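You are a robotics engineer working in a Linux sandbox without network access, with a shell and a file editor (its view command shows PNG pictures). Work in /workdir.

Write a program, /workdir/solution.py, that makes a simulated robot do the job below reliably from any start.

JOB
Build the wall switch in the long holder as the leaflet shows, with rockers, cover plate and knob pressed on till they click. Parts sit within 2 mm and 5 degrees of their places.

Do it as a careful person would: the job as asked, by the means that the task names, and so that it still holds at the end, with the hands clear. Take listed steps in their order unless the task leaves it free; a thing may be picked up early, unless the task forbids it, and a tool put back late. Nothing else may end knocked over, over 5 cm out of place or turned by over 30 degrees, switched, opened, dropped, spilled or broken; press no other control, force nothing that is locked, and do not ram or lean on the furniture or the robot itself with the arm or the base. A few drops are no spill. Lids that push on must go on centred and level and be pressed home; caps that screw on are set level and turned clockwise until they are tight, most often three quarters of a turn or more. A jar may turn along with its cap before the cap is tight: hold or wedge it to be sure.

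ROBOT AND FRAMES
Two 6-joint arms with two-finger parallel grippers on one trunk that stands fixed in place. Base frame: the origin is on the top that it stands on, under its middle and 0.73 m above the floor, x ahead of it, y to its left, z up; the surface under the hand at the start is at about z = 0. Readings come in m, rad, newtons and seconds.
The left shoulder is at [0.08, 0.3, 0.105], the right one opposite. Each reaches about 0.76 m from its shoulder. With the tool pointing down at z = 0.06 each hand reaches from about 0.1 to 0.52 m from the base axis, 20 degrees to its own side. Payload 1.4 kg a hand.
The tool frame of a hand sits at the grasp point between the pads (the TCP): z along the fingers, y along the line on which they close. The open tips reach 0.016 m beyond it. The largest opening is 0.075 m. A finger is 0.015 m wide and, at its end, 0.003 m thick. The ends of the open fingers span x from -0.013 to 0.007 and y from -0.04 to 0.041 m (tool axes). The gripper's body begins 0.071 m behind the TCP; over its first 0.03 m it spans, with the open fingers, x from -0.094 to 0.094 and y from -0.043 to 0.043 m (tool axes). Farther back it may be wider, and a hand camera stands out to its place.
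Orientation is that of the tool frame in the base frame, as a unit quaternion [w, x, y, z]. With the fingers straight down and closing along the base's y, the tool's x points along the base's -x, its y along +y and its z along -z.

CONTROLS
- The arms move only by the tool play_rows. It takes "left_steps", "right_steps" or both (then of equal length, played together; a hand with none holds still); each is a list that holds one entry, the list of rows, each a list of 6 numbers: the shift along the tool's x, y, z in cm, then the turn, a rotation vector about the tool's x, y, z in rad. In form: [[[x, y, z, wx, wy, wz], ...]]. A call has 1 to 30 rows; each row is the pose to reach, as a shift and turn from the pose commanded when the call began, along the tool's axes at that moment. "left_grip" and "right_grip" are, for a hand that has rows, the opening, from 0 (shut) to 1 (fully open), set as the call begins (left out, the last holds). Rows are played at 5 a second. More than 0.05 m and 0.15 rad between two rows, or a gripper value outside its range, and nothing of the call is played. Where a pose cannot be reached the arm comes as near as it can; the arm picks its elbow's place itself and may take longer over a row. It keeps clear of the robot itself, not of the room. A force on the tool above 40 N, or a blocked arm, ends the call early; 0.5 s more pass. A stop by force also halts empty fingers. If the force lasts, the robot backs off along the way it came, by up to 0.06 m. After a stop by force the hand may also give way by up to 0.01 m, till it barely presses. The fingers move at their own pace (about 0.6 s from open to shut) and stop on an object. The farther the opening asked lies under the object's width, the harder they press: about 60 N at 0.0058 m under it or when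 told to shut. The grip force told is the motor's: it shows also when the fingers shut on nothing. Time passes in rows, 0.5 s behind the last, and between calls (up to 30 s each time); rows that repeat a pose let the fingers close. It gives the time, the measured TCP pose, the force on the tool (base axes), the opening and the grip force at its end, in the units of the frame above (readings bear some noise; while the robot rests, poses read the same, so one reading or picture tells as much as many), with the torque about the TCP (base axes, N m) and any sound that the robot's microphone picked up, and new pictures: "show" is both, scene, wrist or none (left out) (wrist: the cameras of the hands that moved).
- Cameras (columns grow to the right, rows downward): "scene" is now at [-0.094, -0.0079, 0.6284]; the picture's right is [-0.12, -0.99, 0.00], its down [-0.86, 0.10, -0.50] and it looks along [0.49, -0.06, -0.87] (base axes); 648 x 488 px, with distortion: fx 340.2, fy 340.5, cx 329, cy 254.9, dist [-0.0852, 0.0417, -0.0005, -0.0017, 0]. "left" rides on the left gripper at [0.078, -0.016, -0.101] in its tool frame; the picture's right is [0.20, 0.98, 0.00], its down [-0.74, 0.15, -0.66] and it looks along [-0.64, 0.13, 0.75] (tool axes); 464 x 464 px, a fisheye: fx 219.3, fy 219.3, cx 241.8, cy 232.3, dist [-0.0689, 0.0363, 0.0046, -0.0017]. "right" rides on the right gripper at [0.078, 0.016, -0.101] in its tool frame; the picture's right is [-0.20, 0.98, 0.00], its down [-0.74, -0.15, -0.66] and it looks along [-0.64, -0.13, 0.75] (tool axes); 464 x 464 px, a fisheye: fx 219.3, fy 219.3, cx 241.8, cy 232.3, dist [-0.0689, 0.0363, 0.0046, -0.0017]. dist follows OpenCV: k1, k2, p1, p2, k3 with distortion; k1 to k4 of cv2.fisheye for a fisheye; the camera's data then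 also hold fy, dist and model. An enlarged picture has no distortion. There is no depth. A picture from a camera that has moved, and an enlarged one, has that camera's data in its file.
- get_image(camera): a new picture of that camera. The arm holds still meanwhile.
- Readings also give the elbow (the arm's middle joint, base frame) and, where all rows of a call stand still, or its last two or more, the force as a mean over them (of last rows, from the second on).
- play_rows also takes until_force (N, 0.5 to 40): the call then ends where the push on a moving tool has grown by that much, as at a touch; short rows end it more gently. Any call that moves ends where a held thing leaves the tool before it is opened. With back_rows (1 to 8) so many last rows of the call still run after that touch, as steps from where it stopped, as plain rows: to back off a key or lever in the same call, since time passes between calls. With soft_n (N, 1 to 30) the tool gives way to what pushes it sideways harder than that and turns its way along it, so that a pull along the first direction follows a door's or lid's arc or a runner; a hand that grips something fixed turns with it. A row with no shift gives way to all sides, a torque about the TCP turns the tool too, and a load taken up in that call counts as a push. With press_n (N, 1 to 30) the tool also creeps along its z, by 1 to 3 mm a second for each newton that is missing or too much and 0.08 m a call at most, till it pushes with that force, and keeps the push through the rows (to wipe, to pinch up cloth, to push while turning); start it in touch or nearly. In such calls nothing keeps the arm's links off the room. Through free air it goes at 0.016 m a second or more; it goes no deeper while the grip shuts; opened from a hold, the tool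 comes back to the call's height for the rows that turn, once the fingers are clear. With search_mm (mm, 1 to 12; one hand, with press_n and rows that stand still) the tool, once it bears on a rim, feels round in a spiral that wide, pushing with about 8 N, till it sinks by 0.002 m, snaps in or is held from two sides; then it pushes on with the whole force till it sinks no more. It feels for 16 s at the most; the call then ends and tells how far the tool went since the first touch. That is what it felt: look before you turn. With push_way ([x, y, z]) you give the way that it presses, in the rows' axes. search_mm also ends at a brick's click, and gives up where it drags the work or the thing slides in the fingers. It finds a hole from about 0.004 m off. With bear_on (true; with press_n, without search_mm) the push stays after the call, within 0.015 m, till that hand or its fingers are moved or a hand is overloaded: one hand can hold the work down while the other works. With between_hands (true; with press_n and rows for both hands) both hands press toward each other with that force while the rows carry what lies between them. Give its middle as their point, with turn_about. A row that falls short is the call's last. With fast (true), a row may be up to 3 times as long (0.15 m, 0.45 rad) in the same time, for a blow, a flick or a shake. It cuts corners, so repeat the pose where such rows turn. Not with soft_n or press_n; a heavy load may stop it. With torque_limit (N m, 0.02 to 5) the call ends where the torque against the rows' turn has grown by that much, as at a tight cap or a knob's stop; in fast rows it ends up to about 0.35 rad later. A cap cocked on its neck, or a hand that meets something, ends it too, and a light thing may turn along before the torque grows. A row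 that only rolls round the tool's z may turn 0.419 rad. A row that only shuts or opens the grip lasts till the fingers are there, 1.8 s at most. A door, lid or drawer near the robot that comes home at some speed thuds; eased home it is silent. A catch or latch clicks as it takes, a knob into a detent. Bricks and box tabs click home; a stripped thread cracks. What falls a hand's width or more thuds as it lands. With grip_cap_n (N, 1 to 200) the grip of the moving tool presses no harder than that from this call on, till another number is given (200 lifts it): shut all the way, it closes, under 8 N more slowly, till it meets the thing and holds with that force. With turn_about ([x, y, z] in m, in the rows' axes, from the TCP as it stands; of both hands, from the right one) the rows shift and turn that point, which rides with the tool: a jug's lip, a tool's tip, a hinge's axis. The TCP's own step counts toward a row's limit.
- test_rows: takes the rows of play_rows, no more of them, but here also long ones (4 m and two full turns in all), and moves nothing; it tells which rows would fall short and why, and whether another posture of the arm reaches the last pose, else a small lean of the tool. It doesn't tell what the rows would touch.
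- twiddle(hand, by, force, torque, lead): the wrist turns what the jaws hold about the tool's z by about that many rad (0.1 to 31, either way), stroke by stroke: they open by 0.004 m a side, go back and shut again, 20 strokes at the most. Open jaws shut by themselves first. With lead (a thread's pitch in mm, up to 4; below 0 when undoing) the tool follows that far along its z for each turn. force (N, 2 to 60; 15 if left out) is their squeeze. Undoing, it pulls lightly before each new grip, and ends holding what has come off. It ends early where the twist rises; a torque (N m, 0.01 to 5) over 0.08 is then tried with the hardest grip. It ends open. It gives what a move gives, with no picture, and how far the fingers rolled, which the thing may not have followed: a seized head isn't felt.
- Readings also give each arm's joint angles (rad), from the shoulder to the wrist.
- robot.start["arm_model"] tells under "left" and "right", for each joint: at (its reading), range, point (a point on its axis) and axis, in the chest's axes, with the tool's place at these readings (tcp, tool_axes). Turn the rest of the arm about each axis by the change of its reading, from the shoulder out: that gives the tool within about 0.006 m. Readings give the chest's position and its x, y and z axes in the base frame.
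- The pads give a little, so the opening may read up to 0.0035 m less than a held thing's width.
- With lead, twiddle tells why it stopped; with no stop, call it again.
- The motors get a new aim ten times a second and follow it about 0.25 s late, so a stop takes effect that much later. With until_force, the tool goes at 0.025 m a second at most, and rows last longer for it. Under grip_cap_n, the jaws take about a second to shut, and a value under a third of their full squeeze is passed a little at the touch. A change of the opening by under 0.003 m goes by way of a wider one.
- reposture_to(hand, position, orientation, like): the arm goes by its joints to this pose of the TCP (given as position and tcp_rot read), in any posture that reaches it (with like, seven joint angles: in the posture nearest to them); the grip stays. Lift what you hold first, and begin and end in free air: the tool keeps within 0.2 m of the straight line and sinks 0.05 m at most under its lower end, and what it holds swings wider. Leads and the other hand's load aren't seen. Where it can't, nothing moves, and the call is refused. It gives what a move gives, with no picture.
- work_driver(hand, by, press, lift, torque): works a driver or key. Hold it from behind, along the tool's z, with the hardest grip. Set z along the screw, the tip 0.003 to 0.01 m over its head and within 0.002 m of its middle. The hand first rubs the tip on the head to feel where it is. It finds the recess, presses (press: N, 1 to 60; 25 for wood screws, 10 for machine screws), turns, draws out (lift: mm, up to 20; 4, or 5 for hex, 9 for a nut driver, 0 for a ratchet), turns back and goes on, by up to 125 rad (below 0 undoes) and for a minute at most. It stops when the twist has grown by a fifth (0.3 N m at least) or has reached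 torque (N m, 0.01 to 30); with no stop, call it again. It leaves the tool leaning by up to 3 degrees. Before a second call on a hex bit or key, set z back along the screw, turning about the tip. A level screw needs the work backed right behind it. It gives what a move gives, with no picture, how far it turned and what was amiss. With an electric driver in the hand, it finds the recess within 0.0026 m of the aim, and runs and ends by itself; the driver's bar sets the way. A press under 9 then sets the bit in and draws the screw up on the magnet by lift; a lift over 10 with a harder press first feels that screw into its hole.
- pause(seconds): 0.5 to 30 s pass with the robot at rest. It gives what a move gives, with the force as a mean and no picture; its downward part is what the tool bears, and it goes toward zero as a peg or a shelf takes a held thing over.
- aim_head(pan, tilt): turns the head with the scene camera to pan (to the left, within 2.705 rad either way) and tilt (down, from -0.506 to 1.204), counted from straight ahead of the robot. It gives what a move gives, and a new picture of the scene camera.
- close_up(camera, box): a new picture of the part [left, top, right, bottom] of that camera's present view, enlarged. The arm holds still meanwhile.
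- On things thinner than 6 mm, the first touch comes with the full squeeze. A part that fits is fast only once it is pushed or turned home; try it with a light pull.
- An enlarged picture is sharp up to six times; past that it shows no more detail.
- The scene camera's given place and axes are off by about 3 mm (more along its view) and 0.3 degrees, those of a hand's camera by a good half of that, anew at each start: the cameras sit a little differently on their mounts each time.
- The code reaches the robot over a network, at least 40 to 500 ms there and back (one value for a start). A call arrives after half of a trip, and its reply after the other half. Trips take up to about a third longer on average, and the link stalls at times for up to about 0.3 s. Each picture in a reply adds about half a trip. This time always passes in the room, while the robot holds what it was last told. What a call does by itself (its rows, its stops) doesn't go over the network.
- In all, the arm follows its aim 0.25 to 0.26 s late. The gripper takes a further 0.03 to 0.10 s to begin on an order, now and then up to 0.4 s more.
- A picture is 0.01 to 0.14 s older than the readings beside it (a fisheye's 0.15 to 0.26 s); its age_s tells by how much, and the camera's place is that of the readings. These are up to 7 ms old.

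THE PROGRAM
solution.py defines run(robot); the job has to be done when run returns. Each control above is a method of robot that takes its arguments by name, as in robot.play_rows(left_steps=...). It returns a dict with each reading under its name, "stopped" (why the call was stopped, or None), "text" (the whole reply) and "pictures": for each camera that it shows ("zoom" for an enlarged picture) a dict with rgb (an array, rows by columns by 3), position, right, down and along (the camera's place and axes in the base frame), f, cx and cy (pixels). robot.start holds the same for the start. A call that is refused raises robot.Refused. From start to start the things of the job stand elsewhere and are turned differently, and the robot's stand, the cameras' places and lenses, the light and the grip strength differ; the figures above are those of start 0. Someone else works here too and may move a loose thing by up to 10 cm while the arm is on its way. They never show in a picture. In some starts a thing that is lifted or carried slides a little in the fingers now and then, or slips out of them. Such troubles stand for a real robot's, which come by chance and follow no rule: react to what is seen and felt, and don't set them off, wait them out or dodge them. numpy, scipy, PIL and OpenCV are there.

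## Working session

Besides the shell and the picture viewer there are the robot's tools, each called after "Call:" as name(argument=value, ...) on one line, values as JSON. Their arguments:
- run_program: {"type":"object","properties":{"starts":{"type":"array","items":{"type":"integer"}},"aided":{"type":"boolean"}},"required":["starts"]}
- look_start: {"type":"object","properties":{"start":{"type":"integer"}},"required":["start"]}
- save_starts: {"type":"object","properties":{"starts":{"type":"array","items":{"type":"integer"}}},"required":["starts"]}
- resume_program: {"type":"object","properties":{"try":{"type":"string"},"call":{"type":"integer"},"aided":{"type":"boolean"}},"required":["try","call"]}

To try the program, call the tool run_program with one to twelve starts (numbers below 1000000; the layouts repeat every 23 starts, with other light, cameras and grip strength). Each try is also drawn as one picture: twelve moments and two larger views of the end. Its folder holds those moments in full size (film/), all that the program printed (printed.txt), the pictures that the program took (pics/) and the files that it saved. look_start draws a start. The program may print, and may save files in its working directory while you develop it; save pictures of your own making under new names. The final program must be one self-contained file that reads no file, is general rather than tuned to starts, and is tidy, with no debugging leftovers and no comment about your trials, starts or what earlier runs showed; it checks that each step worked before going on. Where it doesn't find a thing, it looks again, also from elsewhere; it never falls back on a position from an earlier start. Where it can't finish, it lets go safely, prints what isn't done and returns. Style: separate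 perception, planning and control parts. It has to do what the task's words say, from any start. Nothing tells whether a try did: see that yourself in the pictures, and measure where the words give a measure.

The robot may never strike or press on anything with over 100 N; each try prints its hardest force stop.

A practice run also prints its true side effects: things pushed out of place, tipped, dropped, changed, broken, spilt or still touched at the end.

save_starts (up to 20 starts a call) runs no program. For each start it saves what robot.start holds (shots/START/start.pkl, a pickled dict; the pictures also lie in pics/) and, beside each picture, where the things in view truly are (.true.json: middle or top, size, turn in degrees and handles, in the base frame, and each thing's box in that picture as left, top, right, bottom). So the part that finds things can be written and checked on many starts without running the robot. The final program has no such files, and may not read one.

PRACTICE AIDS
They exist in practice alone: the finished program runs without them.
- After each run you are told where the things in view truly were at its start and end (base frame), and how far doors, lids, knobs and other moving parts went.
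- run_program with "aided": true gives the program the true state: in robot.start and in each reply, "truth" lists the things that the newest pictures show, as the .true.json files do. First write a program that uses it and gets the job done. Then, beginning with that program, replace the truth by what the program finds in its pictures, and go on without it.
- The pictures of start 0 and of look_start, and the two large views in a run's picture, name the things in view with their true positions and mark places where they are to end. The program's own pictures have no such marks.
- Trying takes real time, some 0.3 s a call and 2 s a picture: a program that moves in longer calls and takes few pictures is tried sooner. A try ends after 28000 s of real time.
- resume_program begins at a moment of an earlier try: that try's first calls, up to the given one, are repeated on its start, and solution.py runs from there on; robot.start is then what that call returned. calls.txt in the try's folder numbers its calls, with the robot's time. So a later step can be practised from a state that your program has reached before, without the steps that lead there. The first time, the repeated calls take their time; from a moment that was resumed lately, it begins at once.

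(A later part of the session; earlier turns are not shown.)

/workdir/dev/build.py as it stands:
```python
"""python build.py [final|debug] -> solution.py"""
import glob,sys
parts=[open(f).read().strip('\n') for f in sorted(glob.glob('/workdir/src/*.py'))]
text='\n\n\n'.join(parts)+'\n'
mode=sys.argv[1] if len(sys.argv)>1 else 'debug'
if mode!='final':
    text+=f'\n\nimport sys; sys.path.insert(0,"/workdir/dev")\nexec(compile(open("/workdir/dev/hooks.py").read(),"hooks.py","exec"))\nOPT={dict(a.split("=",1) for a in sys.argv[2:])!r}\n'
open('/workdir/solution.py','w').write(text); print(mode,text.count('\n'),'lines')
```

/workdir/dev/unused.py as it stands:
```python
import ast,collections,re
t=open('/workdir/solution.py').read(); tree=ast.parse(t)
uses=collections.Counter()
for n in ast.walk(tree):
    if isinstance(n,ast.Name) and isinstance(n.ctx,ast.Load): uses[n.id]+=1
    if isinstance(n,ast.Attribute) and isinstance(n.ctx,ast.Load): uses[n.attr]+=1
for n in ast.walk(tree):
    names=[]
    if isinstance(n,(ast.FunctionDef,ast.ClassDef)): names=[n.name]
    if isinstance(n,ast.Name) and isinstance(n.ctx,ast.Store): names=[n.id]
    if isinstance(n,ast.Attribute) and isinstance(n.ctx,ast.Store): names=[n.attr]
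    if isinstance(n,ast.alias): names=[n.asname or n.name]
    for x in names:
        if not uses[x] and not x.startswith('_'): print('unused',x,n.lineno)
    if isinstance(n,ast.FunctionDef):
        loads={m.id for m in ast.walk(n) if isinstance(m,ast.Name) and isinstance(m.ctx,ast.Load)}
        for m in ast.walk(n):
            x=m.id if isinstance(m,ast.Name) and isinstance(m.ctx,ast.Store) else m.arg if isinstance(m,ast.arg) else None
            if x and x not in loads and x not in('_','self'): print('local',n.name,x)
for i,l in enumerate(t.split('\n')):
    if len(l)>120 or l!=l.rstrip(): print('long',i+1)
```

Call:
run_program(starts=[189,190,191,192,193,194,195,196,197,198,199,200])

```text
start 189: the program ran to its end; ended at 887 s after 380 calls; force stops 0; side effects: none; picture: runs/047_start189/film.png
truly, at the start (base frame, m): switch frame middle [0.225, 0.461, 0.006], turned 71.0 degrees; switch body middle [0.137, 0.163, 0.01], turned 141.0 degrees; contact slider middle [0.153, 0.27, 0.006], turned -145.0 degrees; switch body middle [0.331, -0.099, 0.01], turned 8.0 degrees; contact slider middle [0.376, 0.056, 0.006], turned 94.0 degrees; switch body middle [0.227, 0.004, 0.01], turned -172.0 degrees; contact slider middle [0.42, 0.171, 0.006], turned -119.0 degrees; dimmer module middle [0.432, -0.145, 0.015], turned 1.0 degrees; red rocker middle [0.369, -0.195, 0.006], turned 115.0 degrees; white rocker middle [0.443, 0.033, 0.006], turned -126.0 degrees; white rocker middle [0.299, 0.055, 0.006], turned -156.0 degrees; cover plate middle [0.427, 0.461, 0.004], turned 51.0 degrees; dimmer knob middle [0.21, -0.109, 0.008], turned -179.0 degrees; contact deck middle [0.37, -0.27, 0.008], turned -85.0 degrees; contact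 deck middle [0.465, -0.27, 0.008], turned -96.0 degrees; front plate middle [0.37, -0.39, 0.009], turned -95.0 degrees
truly, at the end (base frame, m): switch frame middle [0.315, 0.195, 0.017], turned 90.0 degrees; switch body middle [0.316, 0.207, 0.024], turned -90.0 degrees; contact slider middle [0.316, 0.207, 0.034], turned 180.0 degrees; contact slider middle [0.316, 0.232, 0.034], turned 0.0 degrees; dimmer module middle [0.316, 0.157, 0.029], turned -90.0 degrees; red rocker middle [0.316, 0.232, 0.039], turned 90.0 degrees; white rocker middle [0.316, 0.183, 0.039], turned 90.0 degrees; white rocker middle [0.316, 0.207, 0.039], turned 90.0 degrees; cover plate middle [0.315, 0.195, 0.027], turned 90.0 degrees; dimmer knob middle [0.316, 0.157, 0.042], turned -89.0 degrees; rear plate middle [0.275, -0.39, 0.041], turned -86.0 degrees; contact deck middle [0.275, -0.27, 0.008], turned -93.0 degrees; front plate middle [0.37, -0.39, 0.009], turned -95.0 degrees; contact deck middle [0.37, -0.27, 0.008], turned -85.0 degrees; marking plate middle [0.465, -0.39, 0.004], turned -83.0 degrees; flat spindle middle [0.455, -0.68, 0.048], turned -90.0 degrees
contact slider: the contact slider is not where it was seen
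The wall switch is built.

start 190: the program ran to its end; ended at 759 s after 354 calls; force stops 0; side effects: none; picture: runs/047_start190/film.png
truly, at the start (base frame, m): switch frame middle [0.214, 0.241, 0.006], turned 166.0 degrees; switch body middle [0.344, -0.118, 0.01], turned -155.0 degrees; contact slider middle [0.362, 0.238, 0.006], turned 163.0 degrees; switch body middle [0.066, -0.098, 0.01], turned -158.0 degrees; contact slider middle [0.426, 0.03, 0.006], turned -6.0 degrees; switch body middle [0.255, -0.198, 0.01], turned 117.0 degrees; contact slider middle [0.206, -0.12, 0.006], turned 2.0 degrees; dimmer module middle [0.421, -0.111, 0.015], turned -118.0 degrees; red rocker middle [0.275, -0.099, 0.006], turned 140.0 degrees; white rocker middle [0.418, 0.206, 0.006], turned 170.0 degrees; white rocker middle [0.202, 0.101, 0.006], turned 10.0 degrees; cover plate middle [0.414, 0.419, 0.004], turned -46.0 degrees; dimmer knob middle [0.245, -0.273, 0.008], turned -172.0 degrees; contact deck middle [0.37, -0.37, 0.008], turned -85.0 degrees; contact deck middle [0.465, -0.37, 0.008], turned -96.0 degrees; contact deck middle [0.275, -0.37, 0.008], turned -93.0 degrees
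truly, at the end (base frame, m): switch frame middle [0.315, 0.095, 0.017], turned 90.0 degrees; switch body middle [0.315, 0.082, 0.024], turned -90.0 degrees; contact slider middle [0.316, 0.133, 0.034], turned -180.0 degrees; contact slider middle [0.316, 0.082, 0.034], turned 0.0 degrees; dimmer module middle [0.315, 0.058, 0.029], turned -90.0 degrees; red rocker middle [0.315, 0.132, 0.039], turned 90.0 degrees; white rocker middle [0.315, 0.082, 0.039], turned 90.0 degrees; white rocker middle [0.315, 0.107, 0.039], turned 90.0 degrees; cover plate middle [0.315, 0.095, 0.027], turned -90.0 degrees; dimmer knob middle [0.315, 0.058, 0.042], turned 9.0 degrees; rear plate middle [0.275, -0.49, 0.041], turned -86.0 degrees; contact deck middle [0.275, -0.37, 0.008], turned -93.0 degrees; front plate middle [0.37, -0.49, 0.009], turned -95.0 degrees; contact deck middle [0.37, -0.37, 0.008], turned -85.0 degrees; marking plate middle [0.465, -0.49, 0.004], turned -83.0 degrees; contact deck middle [0.465, -0.37, 0.008], turned -96.0 degrees
switch body: the switch body is not where it was seen
red rocker: the left arm was stopped: stopped in row 3 (left hand): the held thing left the tool; the commanded pose is now the measured one
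The wall switch is built.

start 191: the program ran to its end; ended at 636 s after 339 calls; force stops 0; side effects: none; picture: runs/047_start191/film.png
truly, at the start (base frame, m): switch frame middle [0.237, 0.19, 0.006], turned -30.0 degrees; switch body middle [0.235, -0.022, 0.01], turned 102.0 degrees; contact slider middle [0.346, -0.207, 0.006], turned 140.0 degrees; switch body middle [0.176, 0.04, 0.01], turned -167.0 degrees; contact slider middle [0.431, -0.018, 0.006], turned 99.0 degrees; switch body middle [0.285, -0.225, 0.01], turned -102.0 degrees; contact slider middle [0.263, -0.289, 0.006], turned 73.0 degrees; dimmer module middle [0.481, -0.355, 0.015], turned 20.0 degrees; red rocker middle [0.313, -0.315, 0.006], turned -2.0 degrees; white rocker middle [0.457, 0.054, 0.006], turned 15.0 degrees; white rocker middle [0.41, -0.327, 0.006], turned -36.0 degrees; cover plate middle [0.395, 0.191, 0.004], turned 83.0 degrees; dimmer knob middle [0.085, 0.007, 0.008], turned -178.0 degrees; contact deck middle [0.37, -0.47, 0.008], turned -85.0 degrees; contact deck middle [0.465, -0.47, 0.008], turned -96.0 degrees; contact deck middle [0.275, -0.47, 0.008], turned -93.0 degrees
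truly, at the end (base frame, m): switch frame middle [0.315, -0.005, 0.017], turned -90.0 degrees; switch body middle [0.316, -0.017, 0.024], turned 90.0 degrees; switch body middle [0.316, 0.033, 0.024], turned -90.0 degrees; contact slider middle [0.316, -0.017, 0.034], turned -180.0 degrees; dimmer module middle [0.316, -0.043, 0.029], turned 90.0 degrees; red rocker middle [0.316, 0.033, 0.039], turned 90.0 degrees; white rocker middle [0.316, -0.017, 0.039], turned -89.0 degrees; white rocker middle [0.316, 0.008, 0.039], turned 90.0 degrees; cover plate middle [0.315, -0.005, 0.027], turned 90.0 degrees; dimmer knob middle [0.316, -0.043, 0.042], turned 94.0 degrees; contact deck middle [0.275, -0.47, 0.008], turned -93.0 degrees; rear plate middle [0.275, -0.59, 0.041], turned -86.0 degrees; contact deck middle [0.37, -0.47, 0.008], turned -85.0 degrees; front plate middle [0.37, -0.59, 0.009], turned -95.0 degrees; contact deck middle [0.465, -0.47, 0.008], turned -96.0 degrees; marking plate middle [0.465, -0.59, 0.004], turned -83.0 degrees
switch body: the switch body is not where it was seen
The wall switch is built.

start 192: the program ran to its end; ended at 862 s after 381 calls; force stops 0; side effects: none; picture: runs/047_start192/film.png
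truly, at the start (base frame, m): switch frame middle [0.109, -0.072, 0.006], turned -94.0 degrees; switch body middle [0.183, 0.02, 0.01], turned -28.0 degrees; contact slider middle [0.209, -0.375, 0.006], turned 169.0 degrees; switch body middle [0.323, -0.285, 0.01], turned 43.0 degrees; contact slider middle [0.408, -0.164, 0.006], turned -74.0 degrees; switch body middle [0.184, -0.514, 0.01], turned -16.0 degrees; contact slider middle [0.222, -0.109, 0.006], turned -107.0 degrees; dimmer module middle [0.254, -0.235, 0.015], turned -86.0 degrees; red rocker middle [0.368, 0.026, 0.006], turned -101.0 degrees; white rocker middle [0.482, -0.28, 0.006], turned 44.0 degrees; white rocker middle [0.411, -0.038, 0.006], turned 49.0 degrees; cover plate middle [0.136, 0.164, 0.004], turned -19.0 degrees; dimmer knob middle [0.404, -0.27, 0.008], turned 31.0 degrees; contact deck middle [0.37, -0.57, 0.008], turned -85.0 degrees; contact deck middle [0.465, -0.57, 0.008], turned -96.0 degrees; contact deck middle [0.275, -0.57, 0.008], turned -93.0 degrees
truly, at the end (base frame, m): switch frame middle [0.315, -0.105, 0.017], turned -90.0 degrees; switch body middle [0.316, -0.117, 0.024], turned 90.0 degrees; dimmer module middle [0.316, -0.143, 0.029], turned 90.0 degrees; red rocker middle [0.316, -0.068, 0.039], turned -90.0 degrees; white rocker middle [0.316, -0.117, 0.039], turned 90.0 degrees; white rocker middle [0.316, -0.092, 0.039], turned 90.0 degrees; cover plate middle [0.315, -0.105, 0.027], turned 90.0 degrees; dimmer knob middle [0.316, -0.143, 0.042], turned -149.0 degrees; contact deck middle [0.275, -0.57, 0.008], turned -93.0 degrees; rear plate middle [0.275, -0.69, 0.041], turned -86.0 degrees; contact deck middle [0.37, -0.57, 0.008],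 turned -85.0 degrees; front plate middle [0.37, -0.69, 0.009], turned -95.0 degrees; contact deck middle [0.465, -0.57, 0.008], turned -96.0 degrees; marking plate middle [0.465, -0.69, 0.004], turned -83.0 degrees
contact slider: the right arm was stopped: stopped in row 8 (right hand): the held thing left the tool; the commanded pose is now the measured one
cover plate: the cover plate has shifted too far in the fingers
The wall switch is built.

start 193: the program ran to its end; ended at 830 s after 381 calls; force stops 0; side effects: none; picture: runs/047_start193/film.png
truly, at the start (base frame, m): switch frame middle [0.289, 0.336, 0.006], turned 148.0 degrees; switch body middle [0.439, 0.032, 0.01], turned 63.0 degrees; contact slider middle [0.432, -0.246, 0.006], turned 178.0 degrees; switch body middle [0.095, -0.058, 0.01], turned 16.0 degrees; contact slider middle [0.393, -0.082, 0.006], turned 179.0 degrees; switch body middle [0.171, -0.173, 0.01], turned -119.0 degrees; contact slider middle [0.186, -0.101, 0.006], turned -100.0 degrees; dimmer module middle [0.19, -0.03, 0.015], turned 0.0 degrees; red rocker middle [0.453, 0.17, 0.006], turned 142.0 degrees; white rocker middle [0.393, 0.144, 0.006], turned 164.0 degrees; white rocker middle [0.207, 0.056, 0.006], turned 6.0 degrees; cover plate middle [0.168, 0.176, 0.004], turned 142.0 degrees; dimmer knob middle [0.26, -0.094, 0.008], turned 7.0 degrees; contact deck middle [0.37, -0.32, 0.008], turned -85.0 degrees; contact deck middle [0.465, -0.32, 0.008], turned -96.0 degrees; contact deck middle [0.275, -0.32, 0.008], turned -93.0 degrees
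truly, at the end (base frame, m): switch frame middle [0.315, 0.145, 0.017], turned 90.0 degrees; switch body middle [0.315, 0.157, 0.024], turned -90.0 degrees; contact slider middle [0.316, 0.157, 0.034], turned -180.0 degrees; dimmer module middle [0.315, 0.108, 0.029], turned 90.0 degrees; red rocker middle [0.315, 0.183, 0.039], turned 90.0 degrees; white rocker middle [0.315, 0.157, 0.039], turned 90.0 degrees; white rocker middle [0.315, 0.133, 0.039], turned -90.0 degrees; cover plate middle [0.315, 0.145, 0.027], turned 90.0 degrees; dimmer knob middle [0.315, 0.108, 0.042], turned 69.0 degrees; rear plate middle [0.275, -0.44, 0.041], turned -86.0 degrees; contact deck middle [0.275, -0.32, 0.008], turned -93.0 degrees; front plate middle [0.37, -0.44, 0.009], turned -95.0 degrees; contact deck middle [0.37, -0.32, 0.008], turned -85.0 degrees; marking plate middle [0.465, -0.44, 0.004], turned -83.0 degrees; contact deck middle [0.465, -0.32, 0.008], turned -96.0 degrees; flat spindle middle [0.455, -0.73, 0.048], turned -90.0 degrees
The wall switch is built.

start 194: the program ran to its end; ended at 753 s after 378 calls; force stops 0; side effects: none; picture: runs/047_start194/film.png
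truly, at the start (base frame, m): switch frame middle [0.179, 0.03, 0.006], turned -127.0 degrees; switch body middle [0.199, -0.174, 0.01], turned -171.0 degrees; contact slider middle [0.231, -0.228, 0.006], turned -10.0 degrees; switch body middle [0.197, -0.078, 0.01], turned 89.0 degrees; contact slider middle [0.105, -0.163, 0.006], turned 115.0 degrees; switch body middle [0.413, -0.198, 0.01], turned 136.0 degrees; contact slider middle [0.356, 0.011, 0.006], turned 144.0 degrees; dimmer module middle [0.072, -0.441, 0.015], turned 113.0 degrees; red rocker middle [0.314, -0.403, 0.006], turned 42.0 degrees; white rocker middle [0.277, -0.28, 0.006], turned 123.0 degrees; white rocker middle [0.55, -0.419, 0.006], turned -170.0 degrees; cover plate middle [0.231, 0.187, 0.004], turned 7.0 degrees; dimmer knob middle [0.408, -0.388, 0.008], turned -114.0 degrees; contact deck middle [0.37, -0.57, 0.008], turned -85.0 degrees; contact deck middle [0.465, -0.57, 0.008], turned -96.0 degrees; wall switch leaflet middle [0.61, -0.07, 0.133], turned -88.0 degrees
truly, at the end (base frame, m): switch frame middle [0.315, -0.105, 0.017], turned -90.0 degrees; switch body middle [0.316, -0.117, 0.024], turned 90.0 degrees; contact slider middle [0.316, -0.117, 0.034], turned -180.0 degrees; dimmer module middle [0.316, -0.142, 0.029], turned 90.0 degrees; red rocker middle [0.316, -0.068, 0.039], turned 89.0 degrees; white rocker middle [0.316, -0.092, 0.039], turned -90.0 degrees; white rocker middle [0.316, -0.117, 0.039], turned -90.0 degrees; cover plate middle [0.315, -0.105, 0.027], turned -90.0 degrees; dimmer knob middle [0.316, -0.142, 0.042], turned 94.0 degrees; contact deck middle [0.275, -0.57, 0.008], turned -93.0 degrees; rear plate middle [0.275, -0.69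, 0.041], turned -86.0 degrees; contact deck middle [0.37, -0.57, 0.008], turned -85.0 degrees; front plate middle [0.37, -0.69, 0.009], turned -95.0 degrees; contact deck middle [0.465, -0.57, 0.008], turned -96.0 degrees; marking plate middle [0.465, -0.69, 0.004], turned -83.0 degrees
The wall switch is built.

start 195: the program ran to its end; ended at 573 s after 330 calls; force stops 0; side effects: none; picture: runs/047_start195/film.png
truly, at the start (base frame, m): switch frame middle [0.183, 0.145, 0.006], turned -138.0 degrees; switch body middle [0.337, -0.376, 0.01], turned -80.0 degrees; contact slider middle [0.36, -0.241, 0.006], turned 101.0 degrees; switch body middle [0.097, -0.071, 0.01], turned -19.0 degrees; contact slider middle [0.419, 0.004, 0.006], turned -13.0 degrees; switch body middle [0.462, -0.178, 0.01], turned 14.0 degrees; contact slider middle [0.227, -0.379, 0.006], turned 161.0 degrees; dimmer module middle [0.484, -0.43, 0.015], turned -110.0 degrees; red rocker middle [0.201, -0.018, 0.006], turned -154.0 degrees; white rocker middle [0.109, -0.159, 0.006], turned 41.0 degrees; white rocker middle [0.183, -0.256, 0.006], turned -67.0 degrees; cover plate middle [0.427, 0.105, 0.004], turned 115.0 degrees; dimmer knob middle [0.35, -0.453, 0.008], turned 108.0 degrees; wall switch leaflet middle [0.609, -0.181, 0.133], turned -93.0 degrees; contact deck middle [0.37, -0.57, 0.008], turned -85.0 degrees; contact deck middle [0.465, -0.57, 0.008], turned -96.0 degrees
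truly, at the end (base frame, m): switch frame middle [0.315, -0.105, 0.017], turned -90.0 degrees; switch body middle [0.315, -0.117, 0.024], turned -90.0 degrees; contact slider middle [0.315, -0.117, 0.034], turned 0.0 degrees; switch body middle [0.315, -0.093, 0.024], turned 90.0 degrees; dimmer module middle [0.315, -0.142, 0.029], turned 90.0 degrees; red rocker middle [0.315, -0.068, 0.039], turned -90.0 degrees; white rocker middle [0.315, -0.093, 0.039], turned 90.0 degrees; white rocker middle [0.315, -0.117, 0.039], turned 90.0 degrees; cover plate middle [0.315, -0.105, 0.027], turned 90.0 degrees; dimmer knob middle [0.315, -0.142, 0.042], turned -43.0 degrees; contact deck middle [0.275, -0.57, 0.008], turned -93.0 degrees; rear plate middle [0.275, -0.69, 0.041], turned -86.0 degrees; contact deck middle [0.37, -0.57, 0.008], turned -85.0 degrees; front plate middle [0.37, -0.69, 0.009], turned -95.0 degrees; contact deck middle [0.465, -0.57, 0.008], turned -96.0 degrees; marking plate middle [0.465, -0.69, 0.004], turned -83.0 degrees
switch frame: the switch frame is not where it was seen
The wall switch is built.

start 196: the program ran to its end; ended at 757 s after 384 calls; force stops 0; side effects: none; picture: runs/047_start196/film.png
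truly, at the start (base frame, m): switch frame middle [0.009, -0.191, 0.006], turned 23.0 degrees; switch body middle [0.349, -0.265, 0.01], turned 163.0 degrees; contact slider middle [0.128, -0.072, 0.006], turned 86.0 degrees; switch body middle [0.377, -0.315, 0.01], turned -35.0 degrees; contact slider middle [0.426, -0.2, 0.006], turned 17.0 degrees; switch body middle [0.605, -0.208, 0.01], turned 55.0 degrees; contact slider middle [0.292, -0.486, 0.006], turned -78.0 degrees; dimmer module middle [0.144, -0.254, 0.015], turned 65.0 degrees; red rocker middle [0.349, -0.169, 0.006], turned 145.0 degrees; white rocker middle [0.501, -0.257, 0.006], turned -157.0 degrees; white rocker middle [0.342, -0.442, 0.006], turned -17.0 degrees; cover plate middle [0.193, 0.011, 0.004], turned 145.0 degrees; dimmer knob middle [0.246, -0.291, 0.008], turned -139.0 degrees; contact deck middle [0.527, -0.491, 0.008], turned -48.0 degrees; contact deck middle [0.594, -0.424, 0.008], turned -40.0 degrees; contact deck middle [0.661, -0.357, 0.008], turned -51.0 degrees
truly, at the end (base frame, m): switch frame middle [0.227, -0.135, 0.017], turned -45.0 degrees; switch body middle [0.218, -0.126, 0.024], turned -45.0 degrees; switch body middle [0.2, -0.108, 0.024], turned 135.0 degrees; contact slider middle [0.2, -0.109, 0.034], turned -135.0 degrees; switch body middle [0.235, -0.143, 0.024], turned 135.0 degrees; dimmer module middle [0.253, -0.161, 0.029], turned 135.0 degrees; red rocker middle [0.2, -0.108, 0.039], turned -45.0 degrees; white rocker middle [0.235, -0.143, 0.039], turned -46.0 degrees; white rocker middle [0.218, -0.126, 0.039], turned 134.0 degrees; cover plate middle [0.227, -0.135, 0.027], turned -45.0 degrees; dimmer knob middle [0.253, -0.161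, 0.042], turned 87.0 degrees; wall switch leaflet middle [0.468, 0.021, 0.133], turned -39.0 degrees; contact deck middle [0.527, -0.491, 0.008], turned -48.0 degrees
The wall switch is built.

start 197: the program ran to its end; ended at 678 s after 353 calls; force stops 0; side effects: none; picture: runs/047_start197/film.png
truly, at the start (base frame, m): switch frame middle [0.24, 0.355, 0.006], turned 24.0 degrees; switch body middle [0.213, 0.079, 0.01], turned 15.0 degrees; contact slider middle [0.229, 0.144, 0.006], turned 131.0 degrees; switch body middle [0.218, -0.019, 0.01], turned -167.0 degrees; contact slider middle [0.216, -0.109, 0.006], turned -149.0 degrees; switch body middle [0.413, -0.282, 0.01], turned 60.0 degrees; contact slider middle [0.301, -0.176, 0.006], turned -96.0 degrees; dimmer module middle [0.132, -0.124, 0.015], turned -171.0 degrees; red rocker middle [0.319, -0.27, 0.006], turned 64.0 degrees; white rocker middle [0.359, 0.223, 0.006], turned 147.0 degrees; white rocker middle [0.213, -0.246, 0.006], turned 73.0 degrees; cover plate middle [0.387, 0.335, 0.004], turned 82.0 degrees; dimmer knob middle [0.414, 0.111, 0.008], turned 103.0 degrees; contact deck middle [0.37, -0.37, 0.008], turned -85.0 degrees; contact deck middle [0.465, -0.37, 0.008], turned -96.0 degrees; wall switch leaflet middle [0.562, 0.204, 0.133], turned -92.0 degrees
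truly, at the end (base frame, m): switch frame middle [0.315, 0.095, 0.017], turned -90.0 degrees; switch body middle [0.314, 0.108, 0.024], turned -90.0 degrees; dimmer module middle [0.314, 0.058, 0.029], turned 90.0 degrees; red rocker middle [0.315, 0.133, 0.039], turned 90.0 degrees; white rocker middle [0.314, 0.108, 0.039], turned 91.0 degrees; white rocker middle [0.314, 0.083, 0.039], turned 89.0 degrees; cover plate middle [0.315, 0.095, 0.027], turned 90.0 degrees; dimmer knob middle [0.314, 0.058, 0.042], turned 132.0 degrees; rear plate middle [0.275, -0.49, 0.041], turned -86.0 degrees; contact deck middle [0.275, -0.37, 0.008], turned -93.0 degrees; front plate middle [0.37, -0.49, 0.009], turned -95.0 degrees; contact deck middle [0.37, -0.37, 0.008], turned -85.0 degrees; marking plate middle [0.465, -0.49, 0.004], turned -83.0 degrees; contact deck middle [0.465, -0.37, 0.008], turned -96.0 degrees
The wall switch is built.

start 198: the program ran to its end; ended at 824 s after 414 calls; force stops 0; side effects: none; picture: runs/047_start198/film.png
truly, at the start (base frame, m): switch frame middle [0.263, 0.203, 0.006], turned -89.0 degrees; switch body middle [0.186, 0.166, 0.01], turned 57.0 degrees; contact slider middle [0.174, 0.064, 0.006], turned 159.0 degrees; switch body middle [0.18, -0.047, 0.01], turned -23.0 degrees; contact slider middle [0.219, 0.013, 0.006], turned -44.0 degrees; switch body middle [0.291, -0.136, 0.01], turned -55.0 degrees; contact slider middle [0.439, -0.25, 0.006], turned -97.0 degrees; dimmer module middle [0.328, -0.208, 0.015], turned 138.0 degrees; red rocker middle [0.44, -0.082, 0.006], turned -32.0 degrees; white rocker middle [0.366, -0.146, 0.006], turned -152.0 degrees; white rocker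 middle [0.346, -0.287, 0.006], turned 100.0 degrees; cover plate middle [0.384, 0.154, 0.004], turned -26.0 degrees; dimmer knob middle [0.177, 0.022, 0.008], turned 99.0 degrees; contact deck middle [0.37, -0.47, 0.008], turned -85.0 degrees; contact deck middle [0.465, -0.47, 0.008], turned -96.0 degrees; contact deck middle [0.275, -0.47, 0.008], turned -93.0 degrees
truly, at the end (base frame, m): switch frame middle [0.315, -0.005, 0.017], turned -90.0 degrees; switch body middle [0.315, -0.017, 0.024], turned 90.0 degrees; dimmer module middle [0.314, -0.042, 0.029], turned -90.0 degrees; red rocker middle [0.314, 0.033, 0.039], turned 89.0 degrees; white rocker middle [0.315, -0.017, 0.039], turned -90.0 degrees; white rocker middle [0.315, 0.008, 0.039], turned -90.0 degrees; cover plate middle [0.315, -0.005, 0.027], turned -90.0 degrees; dimmer knob middle [0.314, -0.042, 0.042], turned 7.0 degrees; contact deck middle [0.275, -0.47, 0.008], turned -93.0 degrees; rear plate middle [0.275, -0.59, 0.041], turned -86.0 degrees; contact deck middle [0.37, -0.47, 0.008], turned -85.0 degrees; front plate middle [0.37, -0.59, 0.009], turned -95.0 degrees; contact deck middle [0.465, -0.47, 0.008], turned -96.0 degrees; marking plate middle [0.465, -0.59, 0.004], turned -83.0 degrees
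contact slider: the contact slider did not go in
The wall switch is built.

start 199: the program ran to its end; ended at 896 s after 419 calls; force stops 0; side effects: none; picture: runs/047_start199/film.png
truly, at the start (base frame, m): switch frame middle [0.187, 0.405, 0.006], turned 31.0 degrees; switch body middle [0.186, 0.127, 0.01], turned 78.0 degrees; contact slider middle [0.198, 0.318, 0.006], turned 3.0 degrees; switch body middle [0.145, -0.13, 0.01], turned -87.0 degrees; contact slider middle [0.249, 0.05, 0.006], turned -156.0 degrees; switch body middle [0.434, 0.247, 0.01], turned 93.0 degrees; contact slider middle [0.171, -0.066, 0.006], turned -100.0 degrees; dimmer module middle [0.452, -0.105, 0.015], turned 113.0 degrees; red rocker middle [0.352, 0.003, 0.006], turned 2.0 degrees; white rocker middle [0.356, 0.072, 0.006], turned 91.0 degrees; white rocker middle [0.429, 0.095, 0.006], turned -160.0 degrees; cover plate middle [0.364, 0.413, 0.004], turned 101.0 degrees; dimmer knob middle [0.289, -0.119, 0.008], turned -3.0 degrees; contact deck middle [0.37, -0.27, 0.008], turned -85.0 degrees; contact deck middle [0.465, -0.27, 0.008], turned -96.0 degrees; front plate middle [0.37, -0.39, 0.009], turned -95.0 degrees
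truly, at the end (base frame, m): switch frame middle [0.315, 0.195, 0.017], turned 90.0 degrees; switch body middle [0.314, 0.207, 0.024], turned -90.0 degrees; switch body middle [0.314, 0.232, 0.024], turned -90.0 degrees; dimmer module middle [0.315, 0.158, 0.029], turned 90.0 degrees; red rocker middle [0.314, 0.232, 0.039], turned 90.0 degrees; white rocker middle [0.314, 0.207, 0.039], turned -91.0 degrees; white rocker middle [0.314, 0.183, 0.039], turned -90.0 degrees; cover plate middle [0.315, 0.195, 0.027], turned -90.0 degrees; dimmer knob middle [0.315, 0.158, 0.042], turned 87.0 degrees; rear plate middle [0.275, -0.39, 0.041], turned -86.0 degrees; contact deck middle [0.275, -0.27, 0.008], turned -93.0 degrees; front plate middle [0.37, -0.39, 0.009], turned -95.0 degrees; contact deck middle [0.37, -0.27, 0.008], turned -85.0 degrees; marking plate middle [0.465, -0.39, 0.004], turned -83.0 degrees; flat spindle middle [0.455, -0.68, 0.048], turned -90.0 degrees
white rocker: the left arm was stopped: stopped in row 9 (left hand): the held thing left the tool; the commanded pose is now the measured one
The wall switch is built.

start 200: the program ran to its end; ended at 8240 s after 2003 calls; force stops 0; side effects: none; picture: runs/047_start200/film.png
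truly, at the start (base frame, m): switch frame middle [0.198, 0.376, 0.006], turned 89.0 degrees; switch body middle [0.142, 0.22, 0.01], turned -111.0 degrees; contact slider middle [0.281, 0.062, 0.006], turned -43.0 degrees; switch body middle [0.38, -0.181, 0.01], turned 150.0 degrees; contact slider middle [0.33, 0.056, 0.006], turned -93.0 degrees; switch body middle [0.098, -0.034, 0.01], turned 53.0 degrees; contact slider middle [0.279, 0.349, 0.006], turned -14.0 degrees; dimmer module middle [0.219, -0.122, 0.015], turned -88.0 degrees; red rocker middle [0.098, 0.094, 0.006], turned 141.0 degrees; white rocker middle [0.27, -0.186, 0.006], turned 82.0 degrees; white rocker middle [0.18, 0.153, 0.006], turned -108.0 degrees; cover plate middle [0.294, 0.525, 0.004], turned -95.0 degrees; dimmer knob middle [0.425, 0.052, 0.008], turned -112.0 degrees; contact deck middle [0.37, -0.27, 0.008], turned -85.0 degrees; contact deck middle [0.465, -0.27, 0.008], turned -96.0 degrees; front plate middle [0.37, -0.39, 0.009], turned -95.0 degrees
truly, at the end (base frame, m): switch frame middle [0.315, 0.195, 0.017], turned 90.0 degrees; switch body middle [0.314, 0.182, 0.024], turned 90.0 degrees; contact slider middle [0.314, 0.207, 0.034], turned 179.0 degrees; switch body middle [0.314, 0.232, 0.024], turned -90.0 degrees; contact slider middle [0.314, 0.182, 0.034], turned 0.0 degrees; switch body middle [0.314, 0.207, 0.024], turned 90.0 degrees; contact slider middle [0.314, 0.232, 0.034], turned 0.0 degrees; dimmer module middle [0.314, 0.157, 0.029], turned -90.0 degrees; red rocker middle [0.314, 0.232, 0.039], turned -90.0 degrees; white rocker middle [0.198, 0.237, 0.019], turned 30.0 degrees; white rocker middle [0.194, 0.234, 0.006], turned -120.0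 degrees; cover plate middle [0.294, 0.525, 0.004], turned -95.0 degrees; dimmer knob middle [0.175, 0.193, 0.008], turned 96.0 degrees; rear plate middle [0.275, -0.39, 0.041], turned -86.0 degrees; contact deck middle [0.275, -0.27, 0.008], turned -93.0 degrees; front plate middle [0.37, -0.39, 0.009], turned -95.0 degrees
white rocker: the white rocker cannot be made out in the fingers
white rocker: the white rocker cannot be made out in the fingers
white rocker: the white rocker cannot be made out in the fingers
white rocker: the white rocker cannot be made out in the fingers
white rocker: the white rocker cannot be made out in the fingers
white rocker: the white rocker is not where it was seen
white rocker: the white rocker is not where it was seen
white rocker: the white rocker cannot be made out in the fingers
white rocker: the white rocker is not where it was seen
white rocker: the white rocker is not where it was seen
white rocker: the white rocker is not where it was seen
Stopped: the white rocker could not be fitted.
Not fitted: white rocker, white rocker, cover plate, dimmer knob
```

```bash
cd /workdir; python dev/build.py final; python dev/unused.py; grep -n "open(\|exec(\|pickle\|/workdir" solution.py; python -c "import ast;ast.parse(open('solution.py').read());print('ok')"; diff <(head -2554 runs/047_start189/solution.py) solution.py | head -20; tail -3 runs/047_start200/log.txt | cut -c1-200; grep -h "END real" runs/047_*/log.txt
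```

```text
final 2552 lines
unused run 2543
unused warmth 371
ok
2553,2554d2552
< 
< 
2002 8213.6 LEG None 1.1s
2002 8213.6 !! SETBACK in fill : the white rocker could not be fitted []
2003 8240.3 END real 13660 cpu 6179
380 887.2 END real 1226 cpu 77
354 758.4 END real 1216 cpu 153
339 636.1 END real 985 cpu 78
381 861.8 END real 1333 cpu 192
381 829.3 END real 1214 cpu 77
378 753.0 END real 1113 cpu 73
330 573.1 END real 903 cpu 62
384 756.6 END real 1187 cpu 110
353 678.2 END real 1032 cpu 74
414 824.2 END real 1254 cpu 85
419 896.3 END real 1405 cpu 235
2003 8240.3 END real 13660 cpu 6179
```

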